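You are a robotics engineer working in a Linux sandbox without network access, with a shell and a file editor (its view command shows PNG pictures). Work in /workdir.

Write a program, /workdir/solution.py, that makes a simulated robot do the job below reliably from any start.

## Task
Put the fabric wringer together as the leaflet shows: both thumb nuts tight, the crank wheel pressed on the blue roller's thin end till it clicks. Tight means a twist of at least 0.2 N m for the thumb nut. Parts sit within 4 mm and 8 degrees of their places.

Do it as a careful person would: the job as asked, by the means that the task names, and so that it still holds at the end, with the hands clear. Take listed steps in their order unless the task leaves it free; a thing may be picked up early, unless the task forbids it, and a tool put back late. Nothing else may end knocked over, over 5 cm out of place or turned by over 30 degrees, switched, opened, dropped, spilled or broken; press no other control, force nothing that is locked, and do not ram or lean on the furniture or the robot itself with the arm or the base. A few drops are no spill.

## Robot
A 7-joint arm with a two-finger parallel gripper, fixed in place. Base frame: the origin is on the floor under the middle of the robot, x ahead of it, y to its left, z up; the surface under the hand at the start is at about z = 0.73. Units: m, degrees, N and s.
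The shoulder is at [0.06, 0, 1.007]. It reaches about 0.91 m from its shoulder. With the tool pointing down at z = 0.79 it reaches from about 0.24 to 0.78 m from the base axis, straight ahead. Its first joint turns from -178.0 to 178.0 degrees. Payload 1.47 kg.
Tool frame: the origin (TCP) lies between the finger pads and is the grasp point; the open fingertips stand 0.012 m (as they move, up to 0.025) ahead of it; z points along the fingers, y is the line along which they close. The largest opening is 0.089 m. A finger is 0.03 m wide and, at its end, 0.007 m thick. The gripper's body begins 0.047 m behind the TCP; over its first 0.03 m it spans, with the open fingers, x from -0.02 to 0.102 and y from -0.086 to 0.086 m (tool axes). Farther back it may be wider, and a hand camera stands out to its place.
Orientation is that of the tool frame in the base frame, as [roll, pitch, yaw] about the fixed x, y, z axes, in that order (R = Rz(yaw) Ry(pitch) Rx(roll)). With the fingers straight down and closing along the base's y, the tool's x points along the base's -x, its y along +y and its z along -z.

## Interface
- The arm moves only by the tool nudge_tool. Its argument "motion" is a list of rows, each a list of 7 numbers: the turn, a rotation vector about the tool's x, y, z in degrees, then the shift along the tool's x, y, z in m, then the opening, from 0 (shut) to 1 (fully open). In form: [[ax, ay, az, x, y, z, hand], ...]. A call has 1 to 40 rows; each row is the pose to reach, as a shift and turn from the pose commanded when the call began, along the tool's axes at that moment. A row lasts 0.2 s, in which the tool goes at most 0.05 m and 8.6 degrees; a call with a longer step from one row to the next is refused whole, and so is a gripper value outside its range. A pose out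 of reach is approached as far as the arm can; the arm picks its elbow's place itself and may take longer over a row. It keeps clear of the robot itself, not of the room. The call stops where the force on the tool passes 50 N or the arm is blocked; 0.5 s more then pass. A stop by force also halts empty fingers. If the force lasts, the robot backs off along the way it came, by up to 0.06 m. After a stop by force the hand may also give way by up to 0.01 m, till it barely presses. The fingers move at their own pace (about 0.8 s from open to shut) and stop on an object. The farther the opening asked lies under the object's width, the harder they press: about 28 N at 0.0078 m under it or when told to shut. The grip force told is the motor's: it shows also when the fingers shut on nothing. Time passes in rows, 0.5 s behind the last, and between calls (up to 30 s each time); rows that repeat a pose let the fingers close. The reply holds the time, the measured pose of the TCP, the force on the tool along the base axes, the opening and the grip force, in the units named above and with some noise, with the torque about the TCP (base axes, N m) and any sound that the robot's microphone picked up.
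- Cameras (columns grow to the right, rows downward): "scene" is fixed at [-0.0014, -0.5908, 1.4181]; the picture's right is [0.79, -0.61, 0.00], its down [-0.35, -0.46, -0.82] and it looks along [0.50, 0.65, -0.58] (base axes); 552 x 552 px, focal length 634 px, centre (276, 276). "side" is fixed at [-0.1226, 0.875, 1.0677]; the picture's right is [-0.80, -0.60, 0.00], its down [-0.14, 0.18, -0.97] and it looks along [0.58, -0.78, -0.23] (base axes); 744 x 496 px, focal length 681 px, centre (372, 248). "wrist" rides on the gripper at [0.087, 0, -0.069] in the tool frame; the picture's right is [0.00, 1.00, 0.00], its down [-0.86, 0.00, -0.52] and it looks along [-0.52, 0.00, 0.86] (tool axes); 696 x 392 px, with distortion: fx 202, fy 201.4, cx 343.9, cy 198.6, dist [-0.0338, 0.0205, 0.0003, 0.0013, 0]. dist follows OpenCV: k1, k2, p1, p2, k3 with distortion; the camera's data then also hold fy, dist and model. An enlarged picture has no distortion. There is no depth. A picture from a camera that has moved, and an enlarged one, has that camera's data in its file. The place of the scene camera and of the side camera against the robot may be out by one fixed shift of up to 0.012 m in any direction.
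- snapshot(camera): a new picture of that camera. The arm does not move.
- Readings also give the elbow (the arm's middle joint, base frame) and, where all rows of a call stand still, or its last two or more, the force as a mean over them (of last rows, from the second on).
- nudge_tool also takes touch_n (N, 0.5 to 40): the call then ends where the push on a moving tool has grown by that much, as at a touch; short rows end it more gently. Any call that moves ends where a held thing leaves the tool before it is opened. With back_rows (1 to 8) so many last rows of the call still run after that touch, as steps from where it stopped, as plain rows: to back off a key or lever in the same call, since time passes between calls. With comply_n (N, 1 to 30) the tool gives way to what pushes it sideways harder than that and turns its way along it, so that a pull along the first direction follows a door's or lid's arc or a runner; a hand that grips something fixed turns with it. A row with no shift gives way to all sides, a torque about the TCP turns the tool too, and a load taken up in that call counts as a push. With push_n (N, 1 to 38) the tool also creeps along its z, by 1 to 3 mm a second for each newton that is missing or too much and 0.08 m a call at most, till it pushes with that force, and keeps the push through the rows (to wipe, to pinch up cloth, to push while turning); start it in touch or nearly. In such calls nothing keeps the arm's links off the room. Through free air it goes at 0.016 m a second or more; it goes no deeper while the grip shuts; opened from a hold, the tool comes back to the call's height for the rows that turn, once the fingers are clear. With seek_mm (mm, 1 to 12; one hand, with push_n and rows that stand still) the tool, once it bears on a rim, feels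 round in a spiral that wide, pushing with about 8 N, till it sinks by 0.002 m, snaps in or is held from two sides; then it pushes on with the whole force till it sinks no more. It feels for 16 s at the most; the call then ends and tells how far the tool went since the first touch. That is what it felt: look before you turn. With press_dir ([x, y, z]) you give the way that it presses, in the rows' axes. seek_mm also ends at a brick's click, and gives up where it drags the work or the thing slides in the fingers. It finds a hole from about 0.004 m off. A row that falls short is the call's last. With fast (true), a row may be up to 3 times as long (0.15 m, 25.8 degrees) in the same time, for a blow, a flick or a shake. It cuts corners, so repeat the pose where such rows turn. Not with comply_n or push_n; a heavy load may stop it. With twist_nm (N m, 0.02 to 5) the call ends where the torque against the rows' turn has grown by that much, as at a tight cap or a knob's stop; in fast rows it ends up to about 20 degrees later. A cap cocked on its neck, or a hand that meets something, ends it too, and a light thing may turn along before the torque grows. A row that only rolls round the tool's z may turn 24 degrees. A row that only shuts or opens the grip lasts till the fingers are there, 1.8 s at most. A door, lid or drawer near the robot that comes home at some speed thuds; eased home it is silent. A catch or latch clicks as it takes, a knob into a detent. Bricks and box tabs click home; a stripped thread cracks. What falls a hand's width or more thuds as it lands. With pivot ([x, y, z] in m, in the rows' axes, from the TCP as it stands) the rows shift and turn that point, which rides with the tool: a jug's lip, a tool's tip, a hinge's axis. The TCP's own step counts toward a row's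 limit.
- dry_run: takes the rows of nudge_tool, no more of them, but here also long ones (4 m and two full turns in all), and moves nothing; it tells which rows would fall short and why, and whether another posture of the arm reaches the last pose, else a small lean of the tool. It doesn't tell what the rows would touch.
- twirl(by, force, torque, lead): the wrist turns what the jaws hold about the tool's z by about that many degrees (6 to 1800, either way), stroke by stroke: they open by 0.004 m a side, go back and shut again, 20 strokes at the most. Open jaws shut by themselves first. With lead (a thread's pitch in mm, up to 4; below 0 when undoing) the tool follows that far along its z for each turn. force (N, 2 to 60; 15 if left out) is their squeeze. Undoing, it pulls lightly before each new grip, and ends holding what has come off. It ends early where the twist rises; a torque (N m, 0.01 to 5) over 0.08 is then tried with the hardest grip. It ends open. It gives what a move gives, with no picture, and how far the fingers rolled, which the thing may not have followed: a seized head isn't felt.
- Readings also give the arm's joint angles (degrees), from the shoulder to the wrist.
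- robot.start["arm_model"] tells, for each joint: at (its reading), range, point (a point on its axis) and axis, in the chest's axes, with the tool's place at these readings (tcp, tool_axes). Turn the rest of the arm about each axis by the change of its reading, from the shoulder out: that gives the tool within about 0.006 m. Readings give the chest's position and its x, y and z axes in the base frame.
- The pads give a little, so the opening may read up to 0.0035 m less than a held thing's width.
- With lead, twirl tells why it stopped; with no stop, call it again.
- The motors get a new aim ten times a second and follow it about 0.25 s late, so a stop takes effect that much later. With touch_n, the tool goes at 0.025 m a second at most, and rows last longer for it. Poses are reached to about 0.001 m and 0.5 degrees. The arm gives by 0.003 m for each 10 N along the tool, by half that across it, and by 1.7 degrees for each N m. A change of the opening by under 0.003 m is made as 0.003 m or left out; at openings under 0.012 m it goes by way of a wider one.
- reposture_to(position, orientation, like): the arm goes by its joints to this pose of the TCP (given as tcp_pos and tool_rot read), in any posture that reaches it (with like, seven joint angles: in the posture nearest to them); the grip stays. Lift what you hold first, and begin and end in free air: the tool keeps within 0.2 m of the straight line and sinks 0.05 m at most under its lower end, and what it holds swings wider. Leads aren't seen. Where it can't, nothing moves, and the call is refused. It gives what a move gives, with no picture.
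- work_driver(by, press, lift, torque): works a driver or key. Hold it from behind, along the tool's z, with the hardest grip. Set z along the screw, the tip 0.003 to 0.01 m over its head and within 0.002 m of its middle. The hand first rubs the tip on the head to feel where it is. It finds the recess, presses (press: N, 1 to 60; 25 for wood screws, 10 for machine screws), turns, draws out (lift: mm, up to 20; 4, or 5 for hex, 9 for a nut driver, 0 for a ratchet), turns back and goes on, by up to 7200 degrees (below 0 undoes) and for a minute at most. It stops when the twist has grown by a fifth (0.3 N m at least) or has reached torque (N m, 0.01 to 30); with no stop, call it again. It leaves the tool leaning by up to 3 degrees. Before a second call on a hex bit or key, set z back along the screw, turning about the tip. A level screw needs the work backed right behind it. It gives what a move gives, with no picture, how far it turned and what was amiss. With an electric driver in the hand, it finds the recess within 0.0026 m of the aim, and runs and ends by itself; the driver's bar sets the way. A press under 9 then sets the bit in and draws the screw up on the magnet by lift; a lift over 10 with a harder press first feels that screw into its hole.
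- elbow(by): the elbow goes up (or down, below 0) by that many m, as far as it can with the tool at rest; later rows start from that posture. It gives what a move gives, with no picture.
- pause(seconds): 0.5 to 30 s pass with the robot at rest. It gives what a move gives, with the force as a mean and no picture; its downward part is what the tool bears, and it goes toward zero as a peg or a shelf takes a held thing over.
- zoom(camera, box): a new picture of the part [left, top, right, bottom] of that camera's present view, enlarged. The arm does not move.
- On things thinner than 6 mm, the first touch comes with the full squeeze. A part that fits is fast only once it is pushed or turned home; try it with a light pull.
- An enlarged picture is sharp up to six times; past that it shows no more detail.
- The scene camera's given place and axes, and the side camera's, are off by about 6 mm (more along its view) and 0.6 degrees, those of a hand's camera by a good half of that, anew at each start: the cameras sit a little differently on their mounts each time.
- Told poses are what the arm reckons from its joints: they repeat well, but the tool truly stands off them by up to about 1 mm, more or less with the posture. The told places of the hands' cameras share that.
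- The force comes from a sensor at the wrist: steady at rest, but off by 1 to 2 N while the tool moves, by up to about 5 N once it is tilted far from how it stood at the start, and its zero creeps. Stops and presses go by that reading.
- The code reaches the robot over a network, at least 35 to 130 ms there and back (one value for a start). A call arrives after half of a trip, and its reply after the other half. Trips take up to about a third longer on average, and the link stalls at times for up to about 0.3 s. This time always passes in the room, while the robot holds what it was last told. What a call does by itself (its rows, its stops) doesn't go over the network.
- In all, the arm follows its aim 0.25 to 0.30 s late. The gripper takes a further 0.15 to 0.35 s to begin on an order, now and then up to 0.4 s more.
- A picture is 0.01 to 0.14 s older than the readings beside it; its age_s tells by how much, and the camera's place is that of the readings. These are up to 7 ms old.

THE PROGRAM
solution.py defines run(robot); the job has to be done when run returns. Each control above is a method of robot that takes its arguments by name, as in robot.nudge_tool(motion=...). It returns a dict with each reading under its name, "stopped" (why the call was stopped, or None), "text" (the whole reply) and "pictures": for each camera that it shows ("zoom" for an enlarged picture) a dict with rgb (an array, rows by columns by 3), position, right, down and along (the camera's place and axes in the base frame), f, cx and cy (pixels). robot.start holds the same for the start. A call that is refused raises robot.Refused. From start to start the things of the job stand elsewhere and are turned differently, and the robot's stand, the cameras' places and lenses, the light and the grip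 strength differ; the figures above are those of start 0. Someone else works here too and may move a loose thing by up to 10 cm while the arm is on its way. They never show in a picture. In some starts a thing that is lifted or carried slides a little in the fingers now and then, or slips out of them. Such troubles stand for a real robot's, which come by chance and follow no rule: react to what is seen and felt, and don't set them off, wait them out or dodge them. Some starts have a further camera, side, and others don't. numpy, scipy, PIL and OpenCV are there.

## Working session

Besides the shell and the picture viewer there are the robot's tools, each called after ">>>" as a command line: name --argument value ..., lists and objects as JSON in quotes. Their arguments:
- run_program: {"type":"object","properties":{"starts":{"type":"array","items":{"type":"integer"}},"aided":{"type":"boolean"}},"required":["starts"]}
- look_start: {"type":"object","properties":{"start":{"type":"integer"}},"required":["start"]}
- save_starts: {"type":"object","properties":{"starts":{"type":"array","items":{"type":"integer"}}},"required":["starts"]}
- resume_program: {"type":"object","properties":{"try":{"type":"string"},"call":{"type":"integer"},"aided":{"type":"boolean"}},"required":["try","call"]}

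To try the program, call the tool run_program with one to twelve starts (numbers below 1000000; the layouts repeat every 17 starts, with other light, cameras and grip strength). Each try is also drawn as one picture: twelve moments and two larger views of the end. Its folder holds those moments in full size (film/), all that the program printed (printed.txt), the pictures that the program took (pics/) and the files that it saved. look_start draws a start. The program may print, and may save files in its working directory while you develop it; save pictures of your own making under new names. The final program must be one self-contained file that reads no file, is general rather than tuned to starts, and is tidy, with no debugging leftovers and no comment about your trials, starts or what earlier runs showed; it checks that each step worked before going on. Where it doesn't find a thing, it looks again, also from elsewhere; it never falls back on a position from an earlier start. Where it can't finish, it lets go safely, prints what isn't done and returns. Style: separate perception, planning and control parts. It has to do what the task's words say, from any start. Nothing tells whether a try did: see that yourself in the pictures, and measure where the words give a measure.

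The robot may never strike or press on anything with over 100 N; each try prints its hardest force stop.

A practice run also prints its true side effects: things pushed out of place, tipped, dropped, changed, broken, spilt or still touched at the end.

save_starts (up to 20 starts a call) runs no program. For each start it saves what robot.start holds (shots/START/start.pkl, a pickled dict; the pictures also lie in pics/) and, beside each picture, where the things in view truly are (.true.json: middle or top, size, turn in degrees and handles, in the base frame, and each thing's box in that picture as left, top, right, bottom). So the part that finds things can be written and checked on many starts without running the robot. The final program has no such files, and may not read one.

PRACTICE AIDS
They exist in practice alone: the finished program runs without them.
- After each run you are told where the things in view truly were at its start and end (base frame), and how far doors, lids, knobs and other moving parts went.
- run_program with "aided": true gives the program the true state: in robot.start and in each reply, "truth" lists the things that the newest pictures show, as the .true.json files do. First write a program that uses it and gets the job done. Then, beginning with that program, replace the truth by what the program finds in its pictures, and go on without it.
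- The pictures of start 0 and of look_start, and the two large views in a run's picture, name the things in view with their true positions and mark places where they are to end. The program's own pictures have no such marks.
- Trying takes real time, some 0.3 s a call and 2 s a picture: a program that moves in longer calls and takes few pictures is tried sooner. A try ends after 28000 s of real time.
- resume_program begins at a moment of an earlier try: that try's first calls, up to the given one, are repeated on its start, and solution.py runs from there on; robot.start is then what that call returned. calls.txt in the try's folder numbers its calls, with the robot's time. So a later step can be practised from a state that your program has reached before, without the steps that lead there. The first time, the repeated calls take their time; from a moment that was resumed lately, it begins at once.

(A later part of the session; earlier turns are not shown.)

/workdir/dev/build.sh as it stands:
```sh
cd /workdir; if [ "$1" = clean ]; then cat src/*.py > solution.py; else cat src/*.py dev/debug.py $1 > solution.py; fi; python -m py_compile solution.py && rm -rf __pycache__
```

```bash
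cd /workdir && cat src/30_view.py src/32_find.py; cat dev/debug.py
```

```text
# ======================================================================================
# Perception
# ======================================================================================

class Camera:
    """A pinhole camera; eye is its pose, with x to the picture's right and y down."""

    def __init__(self, eye, focal, centre, size):
        self.eye, self.focal = eye, focal
        self.centre, self.size = np.array(centre, float), np.array(size, int)

    def pixels(self, in_camera):
        return self.centre + self.focal * in_camera[..., :2] / np.maximum(in_camera[..., 2:], MM)

    def project(self, points):
        return self.pixels(apply(inverse(self.eye), points))

    def level(self, height):
        """Homography from the level plane at that height to the array of pixels."""
        lens = np.diag([self.focal, self.focal, 1.0])
        lens[:2, 2] = self.centre - 0.5
        return lens @ (inverse(self.eye) @ pose(height * Z))[:3, [0, 1, 3]]

    def ground(self, column, row, height):
        """The point at that height which shows at a pixel."""
        x, y, w = np.linalg.solve(self.level(height), [column, row, 1])
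        return np.array([x / w, y / w, height])

    def scale(self, point):
        """Pixels per metre at a point."""
        return self.focal / max(apply(inverse(self.eye), point)[2], 0.02)

    def shows(self, pixels, border=4):
        return ((pixels > border) & (pixels < self.size - border)).all(axis=-1)

    def window(self, point, radius, size):
        """A camera in the same place that shows only the surroundings of a point."""
        ray = point - self.eye[:3, 3]
        eye = pose(self.eye[:3, 3], aligning(self.eye[:3, 2], ray) @ self.eye[:3, :3])
        return Camera(eye, size / 2 / radius * np.linalg.norm(ray), [size / 2] * 2, [size] * 2)

    def redraw(self, image, camera, height):
        """What another camera would see of this one's image, were all in it at that height."""
        homography = camera.level(height) @ np.linalg.inv(self.level(height))
        return cv2.warpPerspective(image, homography, tuple(camera.size))

    def silhouette(self, *bodies):
        """Mask of the pixels that these (solid, pose) pairs cover."""
        mask = np.zeros(self.size[::-1], np.uint8)
        for solid, where in bodies:
            to_camera = inverse(self.eye) @ where
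            for hull in solid.hulls:
                points = apply(to_camera, hull)
                if points[:, 2].min() > 0.01:
                    corners = ((self.pixels(points) - 0.5) * 8).astype(np.int32)
                    cv2.fillConvexPoly(mask, cv2.convexHull(corners), 1, shift=3)
        return mask


def ramp(values, low, high):
    return np.clip((values - low) / (high - low), 0, 1)


class View(Camera):
    """A picture without distortion.

    mount corrects the place that is told for its camera.  balance is the table's colour in an
    earlier picture, which stands in when this one shows too little of the table.
    """

    def __init__(self, picture, mount=np.eye(4), balance=None):
        self.rgb = np.asarray(picture["rgb"])
        axes = squared(np.array([picture["right"], picture["down"], picture["along"]]).T)
        self.told = pose(picture["position"], axes)
        super().__init__(self.told @ inverse(mount), picture["f"], (picture["cx"], picture["cy"]),
                         self.rgb.shape[1::-1])
        self.tones = cv2.GaussianBlur(np.log(self.rgb.astype(np.float32) + 25), (0, 0), 0.9)
        self.smooth = cv2.GaussianBlur(self.rgb, (0, 0), 0.8)
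        red, green, blue = np.log(self.smooth.astype(np.float32) + 8).transpose(2, 0, 1)
        self.hues = warm, cold, _ = np.array([red - green, blue - green, green])
        beige = (np.abs(warm - 0.15) < 0.2) & (np.abs(cold + 0.4) < 0.28) & (green > 4.2)
        if balance is None or beige.mean() > 0.35:
            balance = np.median(self.hues[:, beige | (not beige.any())], axis=1)
        self.balance = balance

    def colours(self):
        """How much each pixel looks like each material, judged against the table's own colour."""
        warm, cold, light = self.hues - self.balance[:, None, None]
        around = cv2.resize(ndimage.median_filter(light[::12, ::12], 9), tuple(self.size))
        glint = ramp(light - np.maximum(around, 0), 0.15, 0.3) * (self.smooth[..., 0] > 245)
        plain = ramp(np.abs(warm), 0.25, 0.17)
        grey = plain * ramp(cold, 0.04, 0.11) * ramp(cold, 0.42, 0.34)
        return {
            "green": ramp(warm, -0.13, -0.25) * ramp(cold, 0.35, 0.25),
            "red": ramp(warm, 0.3, 0.5),
            "blue": ramp(cold, 0.25, 0.38) * ramp(light, -0.2, -0.4),
            "brass": np.maximum(ramp(cold, -0.28, -0.48) * ramp(warm, 0.6, 0.45), glint),
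            "black": plain * ramp(light - np.maximum(around, -0.3), -0.45, -0.75)
                     * ramp(cold, -0.3, -0.1),
            "steel": grey * ramp(light, -1.3, -1.0),
            "white": grey * ramp(light, -0.35, -0.05),
            "wood": ramp(warm - cold, 0.05, 0.15) * ramp(cold, -0.5, -0.4) * ramp(warm, 0.4, 0.3)
                    * ramp(light, -0.6, -0.35),
            "table": ramp(np.hypot(warm, cold), 0.25, 0.15) * ramp(light, -0.8, -0.55),
        }

    def layers(self):
        return np.dstack([self.tones, 0.3 * self.colours["red"].astype(np.float32)])

    def find_edges(self, pixels, normals, reach, by_red):
        """Offset along each normal of the likeliest edge within reach, and its contrast.

        by_red: the points at which only a change from red to not red counts.
        """
        offsets = np.arange(-reach - 1.5, reach + 1.6, 0.5)
        tangents = normals[:, ::-1] * (1, -1)
        line = pixels[:, None] + offsets[:, None] * normals[:, None] - 0.5
        profile = np.mean([cv2.remap(self.layers, (line + k * tangents[:, None]).astype(np.float32),
                                     None, cv2.INTER_LINEAR, borderMode=cv2.BORDER_REPLICATE)
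                           for k in (-1.5, 0, 1.5)], axis=0)
        profile *= np.where(by_red[:, None, None], (0, 0, 0, 1), (1, 1, 1, 0))
        slope = np.linalg.norm(profile[:, 4:] - profile[:, :-4], axis=2)
        before, here, after = slope[:, :-2], slope[:, 1:-1], slope[:, 2:]
        offsets = offsets[3:-3]
        merit = np.where((here >= after) & (here > before),
                         np.sqrt(here) * np.exp(-(offsets / reach) ** 2), 0)
        best = np.arange(len(pixels)), merit.argmax(axis=1)
        bend = np.minimum(before[best] - 2 * here[best] + after[best], -1e-9)
        return (offsets[best[1]] + np.clip(0.25 * (before[best] - after[best]) / bend, -0.5, 0.5),
                np.where(merit[best] > 0, here[best], 0))


class Unknown:
    """A pose to be measured: a guess, and how far off it may be (mm and degrees, own axes)."""

    def __init__(self, guess, spread):
        self.guess = guess
        self.spread = np.array(spread, float) * np.repeat([MM, math.radians(1)], 3)
        self.deviation = np.zeros(6)

    @property
    def pose(self):
        return self.guess @ twist(self.deviation * self.spread)


class Sighting:
    """A solid in a view.  The chain of poses, known or not, leads from the camera to the solid."""

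    def __init__(self, view, solid, *chain, screens=()):
        self.view, self.solid, self.chain, self.screens = view, solid, chain, screens
        self.sample()

    @classmethod
    def of(cls, view, solid, *chain, **options):
        """A sighting whose chain starts at the base frame."""
        return cls(view, solid, inverse(view.eye), *chain, **options)

    def links(self):
        poses = [link.pose if isinstance(link, Unknown) else link for link in self.chain]
        return list(itertools.accumulate(poses, np.matmul))

    def sample(self):
        """Picks the edge points that are in the picture and not behind one of the screens."""
        to_camera = self.links()[-1]
        self.scale = self.view.focal / max(apply(to_camera, self.solid.middle)[2], 0.05)
        step = max(3 / self.scale, self.solid.radius / 60)
        points, tangents, outline = self.solid.edges(inverse(to_camera)[:3, 3], step)
        in_camera = apply(to_camera, points)
        pixels = self.view.pixels(in_camera)
        rays = in_camera / np.linalg.norm(in_camera, axis=1, keepdims=True)
        keep = (self.view.shows(pixels) & (in_camera[:, 2] > 0.02)
                & (np.abs((tangents @ to_camera[:3, :3].T * rays).sum(axis=1)) < 0.97))
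        for solid, where in self.screens:
            local = inverse(where) @ self.view.eye
            depth = solid.cast(local[:3, 3], rays[keep] @ local[:3, :3].T)[0]
            keep[keep] = depth > np.linalg.norm(in_camera[keep], axis=1) - 1.0 * MM
        self.share = keep.sum() / max(len(keep), 1)
        self.points, self.tangents, self.outline = points[keep], tangents[keep], outline[keep]
        self.by_red = self.outline & self.solid.ribbed

    def trace(self):
        """Camera-frame points, pixels and picture normals of the edge points."""
        to_camera = self.links()[-1]
        points = apply(to_camera, self.points)
        pixels = self.view.pixels(points)
        along = self.view.pixels(apply(to_camera, self.points + 0.1 * MM * self.tangents)) - pixels
        along /= np.linalg.norm(along, axis=1, keepdims=True) + 1e-12
        return points, pixels, along[:, ::-1] * (-1, 1)

    def equations(self, unknowns, reach):
        """How the unknowns move each edge point, how far it has to go, and its weight."""
        points, pixels, normals = self.trace()
        reach = min(max(2.0, reach * self.scale), 45)
        offsets, contrast = self.view.find_edges(pixels, normals, reach, self.by_red)
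        slant = (normals * points[:, :2]).sum(axis=1) / points[:, 2]
        pull = self.view.focal * np.c_[normals, -slant] / points[:, 2:]
        rows = np.zeros((len(points), len(unknowns), 6))
        for link, to_camera in zip(self.chain, self.links()):
            if isinstance(link, Unknown):
                local, lever = pull @ to_camera[:3, :3], apply(inverse(to_camera), points)
                rows[:, unknowns.index(link)] = np.c_[local, np.cross(lever, local)] * link.spread
        return (rows.reshape(len(points), -1) / reach, offsets / reach,
                np.clip(contrast / 0.15, 0, 1) ** 2)

    def support(self):
        """The share of its edges that the picture shows, among those of the worst direction."""
        if len(self.points) < 12:
            return 0.0
        _, pixels, normals = self.trace()
        slack = max(1.2, (1.2 if self.solid.ribbed else 0.6) * MM * self.scale)
        offsets, contrast = self.view.find_edges(pixels, normals, 2 * slack, self.by_red)
        found = np.clip(contrast / 0.1, 0, 1) * (np.abs(offsets) < slack)
        directions = np.linalg.eigh(normals.T @ normals)[1]
        weights = (normals @ directions).T ** 4 * (1 + self.outline)
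        return float((weights @ found / (weights.sum(axis=1) + 1)).min())


def fit(sightings, reach):
    """Moves the unknown poses till the solids' edges lie on the pictures' edges."""
    unknowns = list({id(link): link for s in sightings for link in s.chain
                     if isinstance(link, Unknown)}.values())
    finest = (2.0 if sightings[0].solid.ribbed else 0.6) * MM
    for stage, span in enumerate(np.geomspace(reach, min(reach, finest), 6)):
        if stage == 3:
            for sighting in sightings:
                sighting.sample()
        blocks = [s.equations(unknowns, span) for s in sightings if len(s.points) > 3]
        if not blocks:
            return
        rows, offsets, trust = (np.concatenate(part) for part in zip(*blocks))
        deviations = np.concatenate([u.deviation for u in unknowns])
        change = np.zeros(len(deviations))
        for _ in range(6):
            weights = 2 * trust / (1 + ((offsets - rows @ change) / 0.35) ** 2) ** 2
            change = np.linalg.solve(rows.T @ (rows * weights[:, None]) + np.eye(len(change)),
                                     rows.T @ (weights * offsets) - deviations)
        for unknown, step in zip(unknowns, change.reshape(-1, 6)):
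            unknown.deviation = unknown.deviation + step


class Item:
    """A part that has been seen somewhere, and how sure that is."""

    def __init__(self, kind, where, merit=1.0):
        self.kind, self.pose, self.merit = kind, where, merit
        self.share, self.seen_closely = 1.0, False

    @property
    def body(self):
        return self.kind.solid, self.pose

    @property
    def middle(self):
        return apply(self.pose, self.kind.solid.middle)

    def anchor(self):
        """A level pose at its middle, with x along its length."""
        return pose(self.middle, turn(Z, heading(self.pose[:3, 2 if self.kind.round else 0])))

    def surroundings(self, margin):
        """The corners of a box around it."""
        solid = self.kind.solid
        return apply(self.pose, solid.corners + margin * np.sign(solid.corners - solid.middle))

    def nearest_likeness(self, other):
        """Of the poses that look just like its own, the one turned least from another pose."""
        same = max((self.pose @ like for like in self.kind.likenesses),
                   key=lambda p: np.trace(p[:3, :3].T @ other[:3, :3]))
        if self.kind.round:
            return pose(same[:3, 3], aligning(other[:3, 2], same[:3, 2]) @ other[:3, :3])
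        return same

    def clashes(self, other):
        """Whether the two can't both be there."""
        return min(a.kind.solid.distance(apply(inverse(a.pose), [b.middle]))[0]
                   for a, b in ((self, other), (other, self))) < 7 * MM


def refine(item, views, spread, reach, screens=None):
    """The item fitted to the views; spread is along the base axes, x turned to its length.

    The last view is trusted; the others may be a little off, across the line to the last one.
    """
    anchor = item.anchor()
    unknown, held = Unknown(anchor, spread), inverse(anchor) @ item.pose
    sightings = []
    for view, hiding in zip(views, screens or [()] * len(views)):
        line = spin(Z, heading((view.eye - views[-1].eye)[:3, 3]))
        slack = [] if view is views[-1] else [Unknown(line, (0, 0.8, 0.3, 0, 0, 0)), inverse(line)]
        sightings.append(Sighting.of(view, item.kind.solid, *slack, unknown, held, screens=hiding))
    fit(sightings, reach)
    support = np.average([s.support() for s in sightings], 0, [s.share + 1e-6 for s in sightings])
    item = Item(item.kind, unknown.pose @ held, support)
    item.share = max(s.share for s in sightings)
    return item


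def peaks(image, floor, gap, most):
    """Column and row of the highest spots of an image."""
    tops = np.argwhere((image > floor) & (image == ndimage.maximum_filter(image, 2 * gap + 1)))
    found = []
    for top in sorted(tops, key=lambda at: -image[tuple(at)]):
        if all(np.abs(top[::-1] - other).max() > gap for other in found):
< truncated lines 308-313 >
...s are squares of that grain on the table."""
    size = round(span / grain)
    return Camera(pose(centre + 10 * Z, downward(yaw)), 10 / grain, [size / 2] * 2, [size] * 2)


def stamp(mask, rim):
    """Weights that give the mean of an image within a mask less the mean just around it."""
    around = cv2.dilate(mask, np.ones((2 * rim + 3,) * 2)) - cv2.dilate(mask, np.ones((3, 3)))
    return (mask / max(mask.sum(), 1) - around / max(around.sum(), 1)).astype(np.float32)


def long_guesses(view, kind, colour, centre, span):
    """Poses at which a patch of the part's colour, length and width shows around a centre."""
    grain = 2.5 * MM
    length, width, height = kind.patch
    centre = centre + height * Z
    colour = cv2.GaussianBlur(colour, (0, 0), max(0.3, 0.4 * grain * view.scale(centre)))
    inner = 2 * np.round(kind.patch[:2] / grain / 2).astype(int) + 1
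    found = []
    for yaw in range(0, 180, 3):
        camera = overhead(centre, yaw, span, grain)
        top = view.redraw(colour, camera, centre[2])
        within, outer = (cv2.boxFilter(top, -1, tuple(s), normalize=False)
                         for s in (inner, inner + 8))
        match = within / inner.prod() - (outer - within) / ((inner + 8).prod() - inner.prod())
        for _ in range(3):
            _, merit, _, (column, row) = cv2.minMaxLoc(match)
            found.append((merit, pose(camera.ground(column, row, centre[2]), turn(Z, yaw))))
            cv2.rectangle(match, (column - inner[0], row - inner[1] - 3),
                          (column + inner[0], row + inner[1] + 3), 0, -1)
    best = []
    for merit, where in sorted(found, key=lambda f: -f[0]):
        offsets = [np.abs(apply(inverse(other), where[:3, 3])) for other in best]
        if merit > 0.25 and all(x > 0.6 * length or y > width + 0.01 for x, y, _ in offsets):
            best.append(where)
    rest = pose(rotation=kind.rests[0][:3, :3]) if kind.round else pose(-height * Z)
    flips = [UPRIGHT] if kind.reversible else [UPRIGHT, HALF_TURN]
    return [slid @ flip @ rest for where in best[:4] for flip in flips
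            for slid in slides(view, kind, colour, where, rest)]


def slides(view, kind, colour, where, rest):
    """A long part's guess moved along its length, where a patch of colour places it worst."""
    if kind is not FRAME:
        return [where @ pose(slide * MM * X) for slide in (0, -7, 7)]
    options = [where @ pose(slide * MM * X) for slide in range(-48, 49, 6)]
    return [max(options, key=lambda at: colour_match(view, Item(kind, at @ rest), colour))]


def small_guesses(view, kind, colour, spot, height):
    """The resting poses near a spot whose silhouettes match the coloured pixels best."""
    size, margin = 72, 12
    camera = view.window(spot, 1.2 * kind.solid.radius + 12 * MM, size)
    blur = 0.4 * view.scale(spot) / camera.scale(spot)
    patch = view.redraw(cv2.GaussianBlur(colour, (0, 0), max(0.3, blur)), camera, spot[2])
    found = []
    for rest in kind.rests:
        level = abs(rest[2, 2]) > 0.99
        matches = []
        for yaw in range(0, 180 if level else 360, 400 if level and kind.round else 12):
            where = pose(height * Z, turn(Z, yaw)) @ rest
            middle = apply(where, kind.solid.middle)
            where = shifted(where, camera.ground(*camera.centre - 0.5, middle[2]) - middle)
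            mask = camera.silhouette((kind.solid, where))[margin:-margin, margin:-margin]
            _, merit, _, at = cv2.minMaxLoc(cv2.matchTemplate(patch, stamp(mask, 2), cv2.TM_CCORR))
            moved = camera.ground(*(camera.centre - 0.5 + at - margin), middle[2])
            matches.append((merit, shifted(where, moved - apply(where, kind.solid.middle))))
        found.append(max(matches, key=lambda m: m[0]))
    floor = max(0.3, 0.85 * max(merit for merit, _ in found))
    return [where for merit, where in found if merit > floor]


def colour_match(view, item, colour):
    """How much more of its colour the item's silhouette has than what lies just around it."""
    solid = item.kind.solid
    if item.kind.patch is not None and item.kind.round:
        solid = Solid(cylinders=[max(solid.cylinders / MM, key=lambda c: c[2] * (c[4] - c[3]))])
    rim = max(2, round(2.5 * MM * view.scale(item.middle)))
    return float((stamp(view.silhouette((solid, item.pose)), rim) * colour).sum())


def find(view, kinds, centre, span, known=(), hints=()):
    """What may be parts of these kinds on the surface around a centre; some may be the same thing.

    known: bodies that are already accounted for and may hide things.  hints: items to try too.
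    """
    taken = cv2.dilate(view.silhouette(*known), np.ones((3, 3)))
    found = []
    for kind in kinds:
        colour = view.colours[kind.colour] * (1 - taken)
        if kind.patch is not None:
            guesses = long_guesses(view, kind, colour, centre, span)
            spread, reach = (5, 5, 6 if kind is FRAME else 2, 0, 0, 3), 7 * MM
        else:
            guesses = [where for spot in colour_spots(view, kind, colour, centre, span)
                       for where in small_guesses(view, kind, colour, spot, centre[2])]
            spread, reach = (3, 3, 3, 3, 3, 8), 2.5 * MM
        for where in guesses + [hint.pose for hint in hints if hint.kind is kind]:
            item = refine(Item(kind, where), [view], spread, reach, [known])
            item.merit = math.sqrt(item.merit * item.share * max(0, colour_match(view, item, colour)))
            if kind.mark:
                mark = Sighting.of(view, kind.mark, item.pose, screens=known)
                item.merit *= 0.7 + 0.3 * (mark.support() if mark.share > 0.5 else 0.5)
            elif kind.patch is None and where[2, 2] < 0.99:
                item.merit *= 0.93
            found.append(item)
    return found


def colour_spots(view, kind, colour, centre, span):
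    """Places on the table with a spot of the part's colour and about its size."""
    grain, height = 2 * MM, centre[2] + kind.solid.middle[2]
    camera = overhead(centre, 0, span, grain)
    radius = 0.5 * kind.solid.radius / grain
    blur = max(0.3, 0.4 * grain * view.scale(centre))
    top, table = (view.redraw(cv2.GaussianBlur(c, (0, 0), blur), camera, height)
                  for c in (colour, view.colours["table"]))
    spots = cv2.GaussianBlur(top, (0, 0), 0.8 * radius) - cv2.GaussianBlur(top, (0, 0), 3 * radius)
    spots *= cv2.GaussianBlur(table, (0, 0), 3 * radius) > 0.15
    return [camera.ground(*at, height) for at in peaks(spots, 0.2, round(2 * radius), 8)]


def sifted(items, floor=0.4):
    """The likely items, best first, less those that clash with a better one."""
    kept = []
    for item in sorted(items, key=lambda i: -i.merit):
        if item.merit > floor and not any(item.clashes(other) for other in kept):
            kept.append(item)
    return kept


# ---------------- development logging ----------------
import time as _time, pickle as _pickle, traceback as _tb, sys as _sys, os as _os
np.set_printoptions(precision=1,suppress=True,linewidth=200)
class _D: log=None; n=0; A=None; truth=None; views=[]; t=0; robot=None
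def L(*a): print(f'{_D.n} {_D.t:.0f}s',*a,file=_D.log,flush=True)
_KIND={'wringer frame':FRAME,'drip pan':PAN,'blue drive roller':BLUE_ROLLER,'white roller':WHITE_ROLLER,'top bar':BAR,'brass bearing':BEARING,'pressure block':BLOCK,'red spring':SPRING,'guide rod':ROD,'thumb nut':NUT,'crank wheel':WHEEL}
class _Robot:
    def __init__(s,r): s.r=r; s.start=r.start; s.Refused=r.Refused
    def __getattr__(s,name):
        def call(**k):
            r=getattr(s.r,name)(**k); _D.n+=1; _D.t=r.get('time_s',_D.t)
            if name=='zoom':
                if 'truth' in r: _D.truth=r['truth'] if isinstance(r['truth'],list) else r['truth']['things']
                z=r['pictures']['zoom']; A=_D.A
                _D.views.append(dict(n=_D.n,pic={q:z[q] for q in z if q!='rgb'},tool=A.arm.tool,width=A.arm.width,mount=A.scout.camera.mount,balance=A.scout.camera.balance,frame=A.bench.frame,height=A.bench.height,
                  fitted=[(q.name,p) for q,p in A.bench.fitted],loose=[(i.kind.name,i.pose,i.merit) for i in A.bench.loose],load=A.hand.load and (A.hand.load.kind.name,A.hand.load.pose),truth=_D.truth,by=_sys._getframe(3).f_code.co_name))
            odd=[l for l in r.get('text','').split('\n') if l.startswith('heard') or 'out of reach' in l]
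            if (r.get('stopped') and 'as much as was asked' not in r['stopped']) or (odd and name!='dry_run'): L('  !',name,r.get('stopped'),*odd)
            if name=='dry_run' and 'every row is in reach' not in r['text']: L('  dry',r['text'][:160])
            return r
        return call
def _true(kind,near):
    c=[t for t in _D.truth or [] if _KIND.get(t['name']) is kind]
    if not c: return ''
    t=min(c,key=lambda t:np.linalg.norm(t['centre']-near)); return f"true{(t['centre']-near)*1e3} tilt{t['tilt']}"
def _wrap(cls,name,after=None,before=None):
    f=getattr(cls,name) if cls else globals()[name]
    def g(*a,**k):
        b=before(*a,**k) if before else None
        r=f(*a,**k)
        if after: after(r,b,*a,**k)
        return r
    setattr(cls,name,g) if cls else globals().__setitem__(name,g)
def _d(a,b): m=inverse(a)@b; return f'{m[:3,3]*1e3}{rotation_vector(m[:3,:3])}'
def _tilt(T): return round(angle_between(T[:3,2],-Z))
def _fr(s):
    p=inverse(_D.A.bench.frame)@s.tool if _D.A.bench.frame is not None else s.tool
    return p[:3,3]*1e3
_wrap(Scout,'calibrate',lambda r,b,s,f:L('calib',_d(np.eye(4),s.camera.mount),s.bench.frame[:3,3]*1e3))
_wrap(Scout,'touch_base',lambda r,b,s:L('touch',_d(np.eye(4),s.camera.mount),s.bench.frame[:3,3]*1e3))
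_wrap(Scout,'survey',lambda r,b,s,*a,**k:L('survey',*[f'{i.kind.name.split()[-1]}{i.merit*100:.0f}' for i in s.bench.loose]))
_wrap(Scout,'confirm',lambda r,b,s,i,o:L(' confirm',i.kind.name,f'pic{len(_D.views)-1}',_d(b,i.pose),'up',round(i.pose[2,2],2),'z',round((i.pose[2,3]-s.bench.height)*1e3,1),_true(i.kind,i.middle)),lambda s,i,o:i.pose)

def _ml(r,l,T,tag):
    mid=np.vstack(l.kind.room.hulls); mid=(mid.min(0)+mid.max(0))/2; c=[t for t in _D.truth or [] if _KIND.get(t['name']) is l.kind]; e=''
    if c: t=min(c,key=lambda t:np.linalg.norm(t['centre']-T[:3,3])); e=f"true{(apply(inverse(T),t['centre'])-apply(r.pose,mid))*1e3} tilt{t['tilt']}"
    L('  load',f'pic{len(_D.views)-1}',round(r.merit,2),_d(pose(.015*Z),r.pose@inverse(l.pose)@pose(.015*Z)),e,tag)
_wrap(Hold,'__init__',lambda r,b,s,l,v,T,*a:_ml(s.load,l,T,f'hold {s.looks[1].merit:.2f}'))
_wrap(Hold,'review',lambda r,b,s,v,T,*a:_ml(r[0],s.load,T,'SLID' if r[1] else ''))
_wrap(None,'locate',lambda r,b,*a:L('  locate',r and (r.kind.name,round(float(r.merit),2))))
_refine=refine
def refine(item,*a,**k):
    r=_refine(item,*a,**k); _D.last=r; return r
_wrap(Scout,'track_frame',lambda r,b,s,v,*a:L('  frame',f'pic{len(_D.views)-1}',round(_D.last.merit,2),round(_D.last.share,2),_d(b,_D.last.pose)),lambda s,v,*a:s.bench.frame)
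_D.rec=[]
_wrap(None,'recognise',lambda r,b,*a:_D.rec.append((len(_D.views)-1,r.merit)))
def _sf(r,b,s,st):
    per={}
    for p,m in _D.rec: per.setdefault(p,[]).append(m)
    _D.rec=[]
    L(' fitted',st.kind.name,round(r[0],2),r[1] and _d(s.bench.frame@st.seats[0],r[1].pose),*[f'pic{p}:{m[0]:.2f}/{max(m[1:]):.2f}' for p,m in per.items()],_true(st.kind,apply(s.bench.frame@st.seats[0],st.kind.solid.middle)))
_wrap(Scout,'sight_fitted',_sf)
_wrap(Arm,'feel',lambda r,b,s,t,*a:L('  feel',r,'from',b[0],'at',_fr(s),'off',_D.A.bench.frame[:3,:3].T@(s.tool[:3,3]-t[:3,3])*1e3,'F',s.force-b[1],'T',np.round((s.torque-b[2])*100),'w',s.width),lambda s,t,*a:(_D.A.bench.frame[:3,:3].T@(s.tool[:3,3]-s.aim[:3,3])*1e3,s.force,s.torque))
_wrap(Arm,'push',lambda r,b,s,d,n,k=0:L('  push',n,k,s.text.split('stopped')[-1][:150].replace('\n',' ') if k else '','at',_fr(s),'F',s.force-b[0],'T',np.round((s.torque-b[1])*100),'turn',rotation_vector(s.tool[:3,:3]@b[2][:3,:3].T),'w',s.width),lambda s,*a:(s.force,s.torque,s.tool))
_wrap(Assembly,'ease_in',lambda r,b,s,st,seat,rise:L('  ease',r,round(rise*1e3,1),(apply(inverse(s.bench.frame)@s.arm.tool,s.hand.load.pose[:3,3])-seat[:3,3])*1e3))
_wrap(Arm,'twirl',lambda r,b,s,*a:L('  twirl',r,_fr(s),))
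_wrap(Arm,'reposture',lambda r,b,s,*a:L('  reposture',r,s.joints))
_wrap(Hand,'grip',None,lambda s,i,p:L(' pick',i.kind.name,'cost',round(p.cost,1),'tilt',_tilt(p.pick),_tilt(p.goal@p.grip.pose),'drop',round(p.drop*1e3),'open',round(p.opening*1e3),s.arm.joints.round()))
_NAMED={k.name:k for k in [FRAME]+LONG_KINDS+SMALL_KINDS}
_D.states={}; _D.resume=None
def _items(l): return [(i.kind.name,i.pose,i.merit) for i in l]
def _state(A):
    b=A.bench; c=A.scout.camera
    return dict(start=_D.start,tool0=_D.tool0,mount=c.mount,balance=c.balance,bench={k:v for k,v in b.__dict__.items() if k not in('fitted','loose','cradles')},
      fitted=[(k.name,p) for k,p in b.fitted],loose=_items(b.loose),doubted=_items(A.scout.doubted),
      cradles=[(next(k.name for k in LONG_KINDS if k.cradle is s),p) for s,p in b.cradles],aim=A.arm.aim,opening=A.arm.opening)
def _step(s,st):
    L('STEP',st.kind.name,s.attempt)
    if not s.hand.load: _D.states[_D.n]=_pickle.dumps(_state(s))
_wrap(Assembly,'fit',None,_step)
_wrap(Assembly,'recover',None,lambda s:L('SETBACK',_sys.exc_info()[1],[f.name for f in _tb.extract_tb(_sys.exc_info()[2]) if f.name!='g'][1:]))
_init=Assembly.__init__
def _i(s,r):
    S=_D.resume; _D.A=s
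    if S is None:
        w=r.start['pictures']['wrist']
        _D.start={k:r.start[k] for k in('arm_model','chest position','chest axes')}; _D.start['pictures']={'wrist':{k:w[k] for k in w if k!='rgb'}}
        _init(s,r); _D.tool0=s.arm.tool; return
    _D.start=S['start']; _D.tool0=S['tool0']
    r.start={**r.r.pause(seconds=0.5),**S['start']}; _D.n+=1; r.start['pictures']={'wrist':{**S['start']['pictures']['wrist'],'rgb':np.full((392,696,3),128,np.uint8)}}
    _init(s,r); c=s.scout.camera; c.told=inverse(S['tool0'])@c.lens.told; s.planner.eye=c.told[:3,3]; c.mount=S['mount']; c.balance=S['balance']
    b=s.bench; b.__dict__.update(S['bench']); b.fitted=[(_NAMED[n],p) for n,p in S['fitted']]
    b.loose,s.scout.doubted=([Item(_NAMED[n],p,m) for n,p,m in S[k]] for k in('loose','doubted'))
    b.cradles=[(_NAMED[n].cradle,p) for n,p in S['cradles']]; s.arm.aim=S['aim']; s.arm.opening=S['opening']
    s.get_ready=lambda:None
Assembly.__init__=_i
_run=run
def run(robot):
    _D.log=open('log.txt','w'); t0=_time.time()
    try: _run(_Robot(robot))
    finally:
        _pickle.dump(_D.views,open('views.pkl','wb')); _pickle.dump(_D.states,open('states.pkl','wb')); print('real',round(_time.time()-t0),'cpu',round(_time.process_time()))
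_wrap(Hand,'drag',lambda r,b,s,i,t,w:L(' drag',i.kind.name,w*1e3))
_wrap(Scout,'inspect',None,lambda s,i:L(' inspect',i.kind.name))
_wrap(Assembly,'set_down',None,lambda s,g:L(' set_down',g[:3,3]*1e3))
_wrap(Scout,'refind_frame',lambda r,b,s:L(' refind',_d(b,s.bench.frame)),lambda s:s.bench.frame)
```

```bash
cd /workdir && bash dev/build.sh && ls runs | tail -12
```

```text
027_start9
028_start14
028_start16
028_start2
028_start4
028_start5
028_start7
029_start1
029_start14
029_start16
029_start2
029_start7
```

>>> run_program --starts '[7,14,2,16]' --aided true

```text
start 7: the program ran to its end; ended at 210 s after 128 calls; force stops 0; side effects: none; picture: runs/030_start7/film.png
truly, at the start (base frame, m): wringer frame middle [0.403, -0.302, 0.819], turned -136.0 degrees; drip pan middle [0.124, -0.489, 0.747], turned -136.0 degrees; blue drive roller middle [0.608, -0.09, 0.764], turned 134.0 degrees; white roller middle [0.665, -0.135, 0.764], turned 134.0 degrees; top bar middle [0.545, -0.011, 0.745], turned -136.0 degrees; brass bearing middle [0.172, -0.23, 0.748], turned 180.0 degrees; pressure block middle [0.317, -0.249, 0.752], turned -104.0 degrees; red spring middle [0.351, -0.012, 0.737], turned -136.0 degrees; guide rod middle [0.205, -0.529, 0.757], turned -46.0 degrees; brass bearing middle [0.275, -0.295, 0.748], turned 144.0 degrees; pressure block middle [0.227, -0.181, 0.752], turned 41.0 degrees; red spring middle [0.385, -0.172, 0.749], turned 128.0 degrees; guide rod middle [0.238, -0.564, 0.757], turned -46.0 degrees; thumb nut middle [0.23, -0.356, 0.746], turned 83.0 degrees; thumb nut middle [0.26, -0.134, 0.746], turned -102.0 degrees; crank wheel middle [0.026, -0.445, 0.767], turned -136.0 degrees
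truly, at the end (base frame, m): wringer frame middle [0.403, -0.302, 0.819], turned -136.0 degrees; drip pan middle [0.402, -0.303, 0.763], turned 45.0 degrees; blue drive roller middle [0.608, -0.09, 0.764], turned 134.0 degrees; white roller middle [0.665, -0.135, 0.764], turned 134.0 degrees; top bar middle [0.545, -0.011, 0.745], turned -136.0 degrees; brass bearing middle [0.172, -0.23, 0.748], turned 180.0 degrees; pressure block middle [0.317, -0.249, 0.752], turned -104.0 degrees; red spring middle [0.351, -0.012, 0.737], turned -136.0 degrees; guide rod middle [0.205, -0.529, 0.757], turned -46.0 degrees; brass bearing middle [0.275, -0.295, 0.748], turned 144.0 degrees; pressure block middle [0.227, -0.181, 0.752], turned 41.0 degrees; red spring middle [0.385, -0.172, 0.749], turned 128.0 degrees; guide rod middle [0.238, -0.564, 0.757], turned -46.0 degrees; thumb nut middle [0.23, -0.356, 0.746], turned 83.0 degrees; thumb nut middle [0.26, -0.134, 0.746], turned -102.0 degrees; crank wheel middle [0.026, -0.445, 0.767], turned -136.0 degrees
drip pan: the part left the fingers
drip pan: the hand can't get at it
drip pan: the hand can't get at it
drip pan: the hand can't get at it
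drip pan: the hand can't get at it
drip pan: the hand can't get at it
drip pan: the hand can't get at it
drip pan: the hand can't get at it
Not fitted: drip pan, bearing, bearing, blue roller, white roller, pressure block, pressure block, spring, spring, top bar, thumb nut, thumb nut, guide rod, guide rod, crank wheel
real 234 cpu 39

start 14: the program ran to its end; ended at 1239 s after 579 calls; force stops 0; side effects: none; picture: runs/030_start14/film.png
truly, at the start (base frame, m): wringer frame middle [0.474, 0.442, 0.819], turned -44.0 degrees; drip pan middle [0.668, 0.168, 0.747], turned -44.0 degrees; blue drive roller middle [0.256, 0.641, 0.764], turned -134.0 degrees; white roller middle [0.299, 0.699, 0.764], turned -134.0 degrees; top bar middle [0.179, 0.576, 0.745], turned -44.0 degrees; brass bearing middle [0.239, 0.435, 0.748], turned -81.0 degrees; pressure block middle [0.35, 0.287, 0.752], turned 154.0 degrees; red spring middle [0.547, 0.302, 0.749], turned 76.0 degrees; guide rod middle [0.706, 0.25, 0.757], turned 46.0 degrees; brass bearing middle [0.459, 0.318, 0.748], turned -99.0 degrees; pressure block middle [0.316, 0.44, 0.752], turned -125.0 degrees; red spring middle [0.317, 0.324, 0.749], turned 6.0 degrees; guide rod middle [0.74, 0.284, 0.757], turned 46.0 degrees; thumb nut middle [0.364, 0.216, 0.743], turned 132.0 degrees; thumb nut middle [0.429, 0.178, 0.746], turned 55.0 degrees; crank wheel middle [0.627, 0.069, 0.767], turned -44.0 degrees
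truly, at the end (base frame, m): wringer frame middle [0.474, 0.442, 0.819], turned -44.0 degrees; drip pan middle [0.472, 0.442, 0.762], turned 136.0 degrees; blue drive roller middle [0.48, 0.435, 0.791], turned -134.0 degrees; white roller middle [0.473, 0.443, 0.827], turned -134.0 degrees; top bar middle [0.473, 0.443, 0.879], turned -44.0 degrees; brass bearing middle [0.399, 0.515, 0.775], turned 136.0 degrees; pressure block middle [0.399, 0.516, 0.847], turned 136.0 degrees; red spring middle [0.399, 0.516, 0.862], turned -174.0 degrees; guide rod middle [0.505, 0.474, 0.809], turned 46.0 degrees; brass bearing middle [0.549, 0.369, 0.775], turned -44.0 degrees; pressure block middle [0.549, 0.369, 0.847], turned 135.0 degrees; red spring middle [0.549, 0.368, 0.862], turned 0.0 degrees; guide rod middle [0.442, 0.409, 0.809], turned 46.0 degrees; thumb nut middle [0.387, 0.503, 0.892], turned 29.0 degrees; thumb nut middle [0.561, 0.381, 0.892], turned 43.0 degrees; crank wheel middle [0.58, 0.338, 0.791], turned 46.0 degrees
pressure block: the fingers didn't close on the part
pressure block: it isn't where it was seen
pressure block: the frame didn't show where it was
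spring: the frame didn't show where it was
The wringer is assembled.
real 1768 cpu 196

start 2: the program ran to its end; ended at 1099 s after 481 calls; force stops 0; side effects: none; picture: runs/030_start2/film.png
truly, at the start (base frame, m): wringer frame middle [0.61, 0.076, 0.819], turned -179.0 degrees; drip pan middle [0.587, -0.34, 0.747], turned -91.0 degrees; blue drive roller middle [0.645, 0.284, 0.764], turned 179.0 degrees; white roller middle [0.717, 0.293, 0.764], turned 179.0 degrees; top bar middle [0.545, 0.296, 0.745], turned -91.0 degrees; brass bearing middle [0.45, 0.059, 0.748], turned 42.0 degrees; pressure block middle [0.451, 0.14, 0.752], turned -154.0 degrees; red spring middle [0.576, -0.177, 0.749], turned 109.0 degrees; guide rod middle [0.673, -0.311, 0.757], turned -1.0 degrees; brass bearing middle [0.56, -0.038, 0.748], turned -5.0 degrees; pressure block middle [0.642, -0.103, 0.752], turned 96.0 degrees; red spring middle [0.405, -0.127, 0.74], turned 167.0 degrees; guide rod middle [0.721, -0.312, 0.757], turned -1.0 degrees; thumb nut middle [0.54, -0.09, 0.746], turned 111.0 degrees; thumb nut middle [0.429, 0.002, 0.746], turned -61.0 degrees; crank wheel middle [0.487, -0.379, 0.767], turned -91.0 degrees
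truly, at the end (base frame, m): wringer frame middle [0.609, 0.076, 0.819], turned -179.0 degrees; drip pan middle [0.609, 0.074, 0.76], turned 0.0 degrees; blue drive roller middle [0.6, 0.075, 0.791], turned 91.0 degrees; white roller middle [0.61, 0.075, 0.827], turned -89.0 degrees; top bar middle [0.61, 0.075, 0.879], turned -179.0 degrees; brass bearing middle [0.715, 0.077, 0.775], turned 1.0 degrees; pressure block middle [0.715, 0.076, 0.847], turned -180.0 degrees; red spring middle [0.714, 0.076, 0.862], turned -137.0 degrees; guide rod middle [0.611, 0.03, 0.809], turned 91.0 degrees; brass bearing middle [0.504, 0.075, 0.775], turned -179.0 degrees; pressure block middle [0.505, 0.075, 0.847], turned -179.0 degrees; red spring middle [0.504, 0.076, 0.862], turned -77.0 degrees; guide rod middle [0.609, 0.121, 0.809], turned -89.0 degrees; thumb nut middle [0.505, 0.057, 0.892], turned 87.0 degrees; thumb nut middle [0.714, 0.094, 0.892], turned -86.0 degrees; crank wheel middle [0.461, 0.073, 0.791], turned -89.0 degrees
The wringer is assembled.
real 1588 cpu 160

start 16: the program ran to its end; ended at 1170 s after 538 calls; force stops 0; side effects: none; picture: runs/030_start16/film.png
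truly, at the start (base frame, m): wringer frame middle [0.464, 0.313, 0.819], turned -46.0 degrees; drip pan middle [0.652, 0.035, 0.747], turned -46.0 degrees; blue drive roller middle [0.251, 0.517, 0.764], turned -136.0 degrees; white roller middle [0.295, 0.575, 0.764], turned -136.0 degrees; top bar middle [0.172, 0.455, 0.745], turned -46.0 degrees; brass bearing middle [0.219, 0.264, 0.748], turned 54.0 degrees; pressure block middle [0.421, 0.066, 0.752], turned -129.0 degrees; red spring middle [0.318, 0.312, 0.749], turned -164.0 degrees; guide rod middle [0.692, 0.116, 0.757], turned 44.0 degrees; brass bearing middle [0.379, 0.108, 0.748], turned 56.0 degrees; pressure block middle [0.26, 0.304, 0.752], turned 61.0 degrees; red spring middle [0.462, 0.168, 0.749], turned 22.0 degrees; guide rod middle [0.726, 0.15, 0.757], turned 44.0 degrees; thumb nut middle [0.558, 0.188, 0.746], turned -149.0 degrees; thumb nut middle [0.321, 0.127, 0.742], turned 90.0 degrees; crank wheel middle [0.608, -0.063, 0.767], turned -46.0 degrees
truly, at the end (base frame, m): wringer frame middle [0.464, 0.313, 0.819], turned -46.0 degrees; drip pan middle [0.464, 0.313, 0.76], turned -46.0 degrees; blue drive roller middle [0.469, 0.307, 0.791], turned -135.0 degrees; white roller middle [0.464, 0.315, 0.827], turned 44.0 degrees; top bar middle [0.464, 0.313, 0.879], turned 134.0 degrees; brass bearing middle [0.39, 0.388, 0.775], turned -46.0 degrees; pressure block middle [0.537, 0.238, 0.847], turned -46.0 degrees; red spring middle [0.39, 0.388, 0.862], turned 155.0 degrees; guide rod middle [0.431, 0.282, 0.809], turned 44.0 degrees; brass bearing middle [0.537, 0.238, 0.775], turned 134.0 degrees; pressure block middle [0.39, 0.388, 0.847], turned 134.0 degrees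; red spring middle [0.537, 0.237, 0.862], turned 58.0 degrees; guide rod middle [0.497, 0.345, 0.809], turned 44.0 degrees; thumb nut middle [0.55, 0.25, 0.892], turned -112.0 degrees; thumb nut middle [0.378, 0.376, 0.892], turned -46.0 degrees; crank wheel middle [0.567, 0.207, 0.791], turned 45.0 degrees
bearing: the part left the fingers
The wringer is assembled.
real 1666 cpu 183
```

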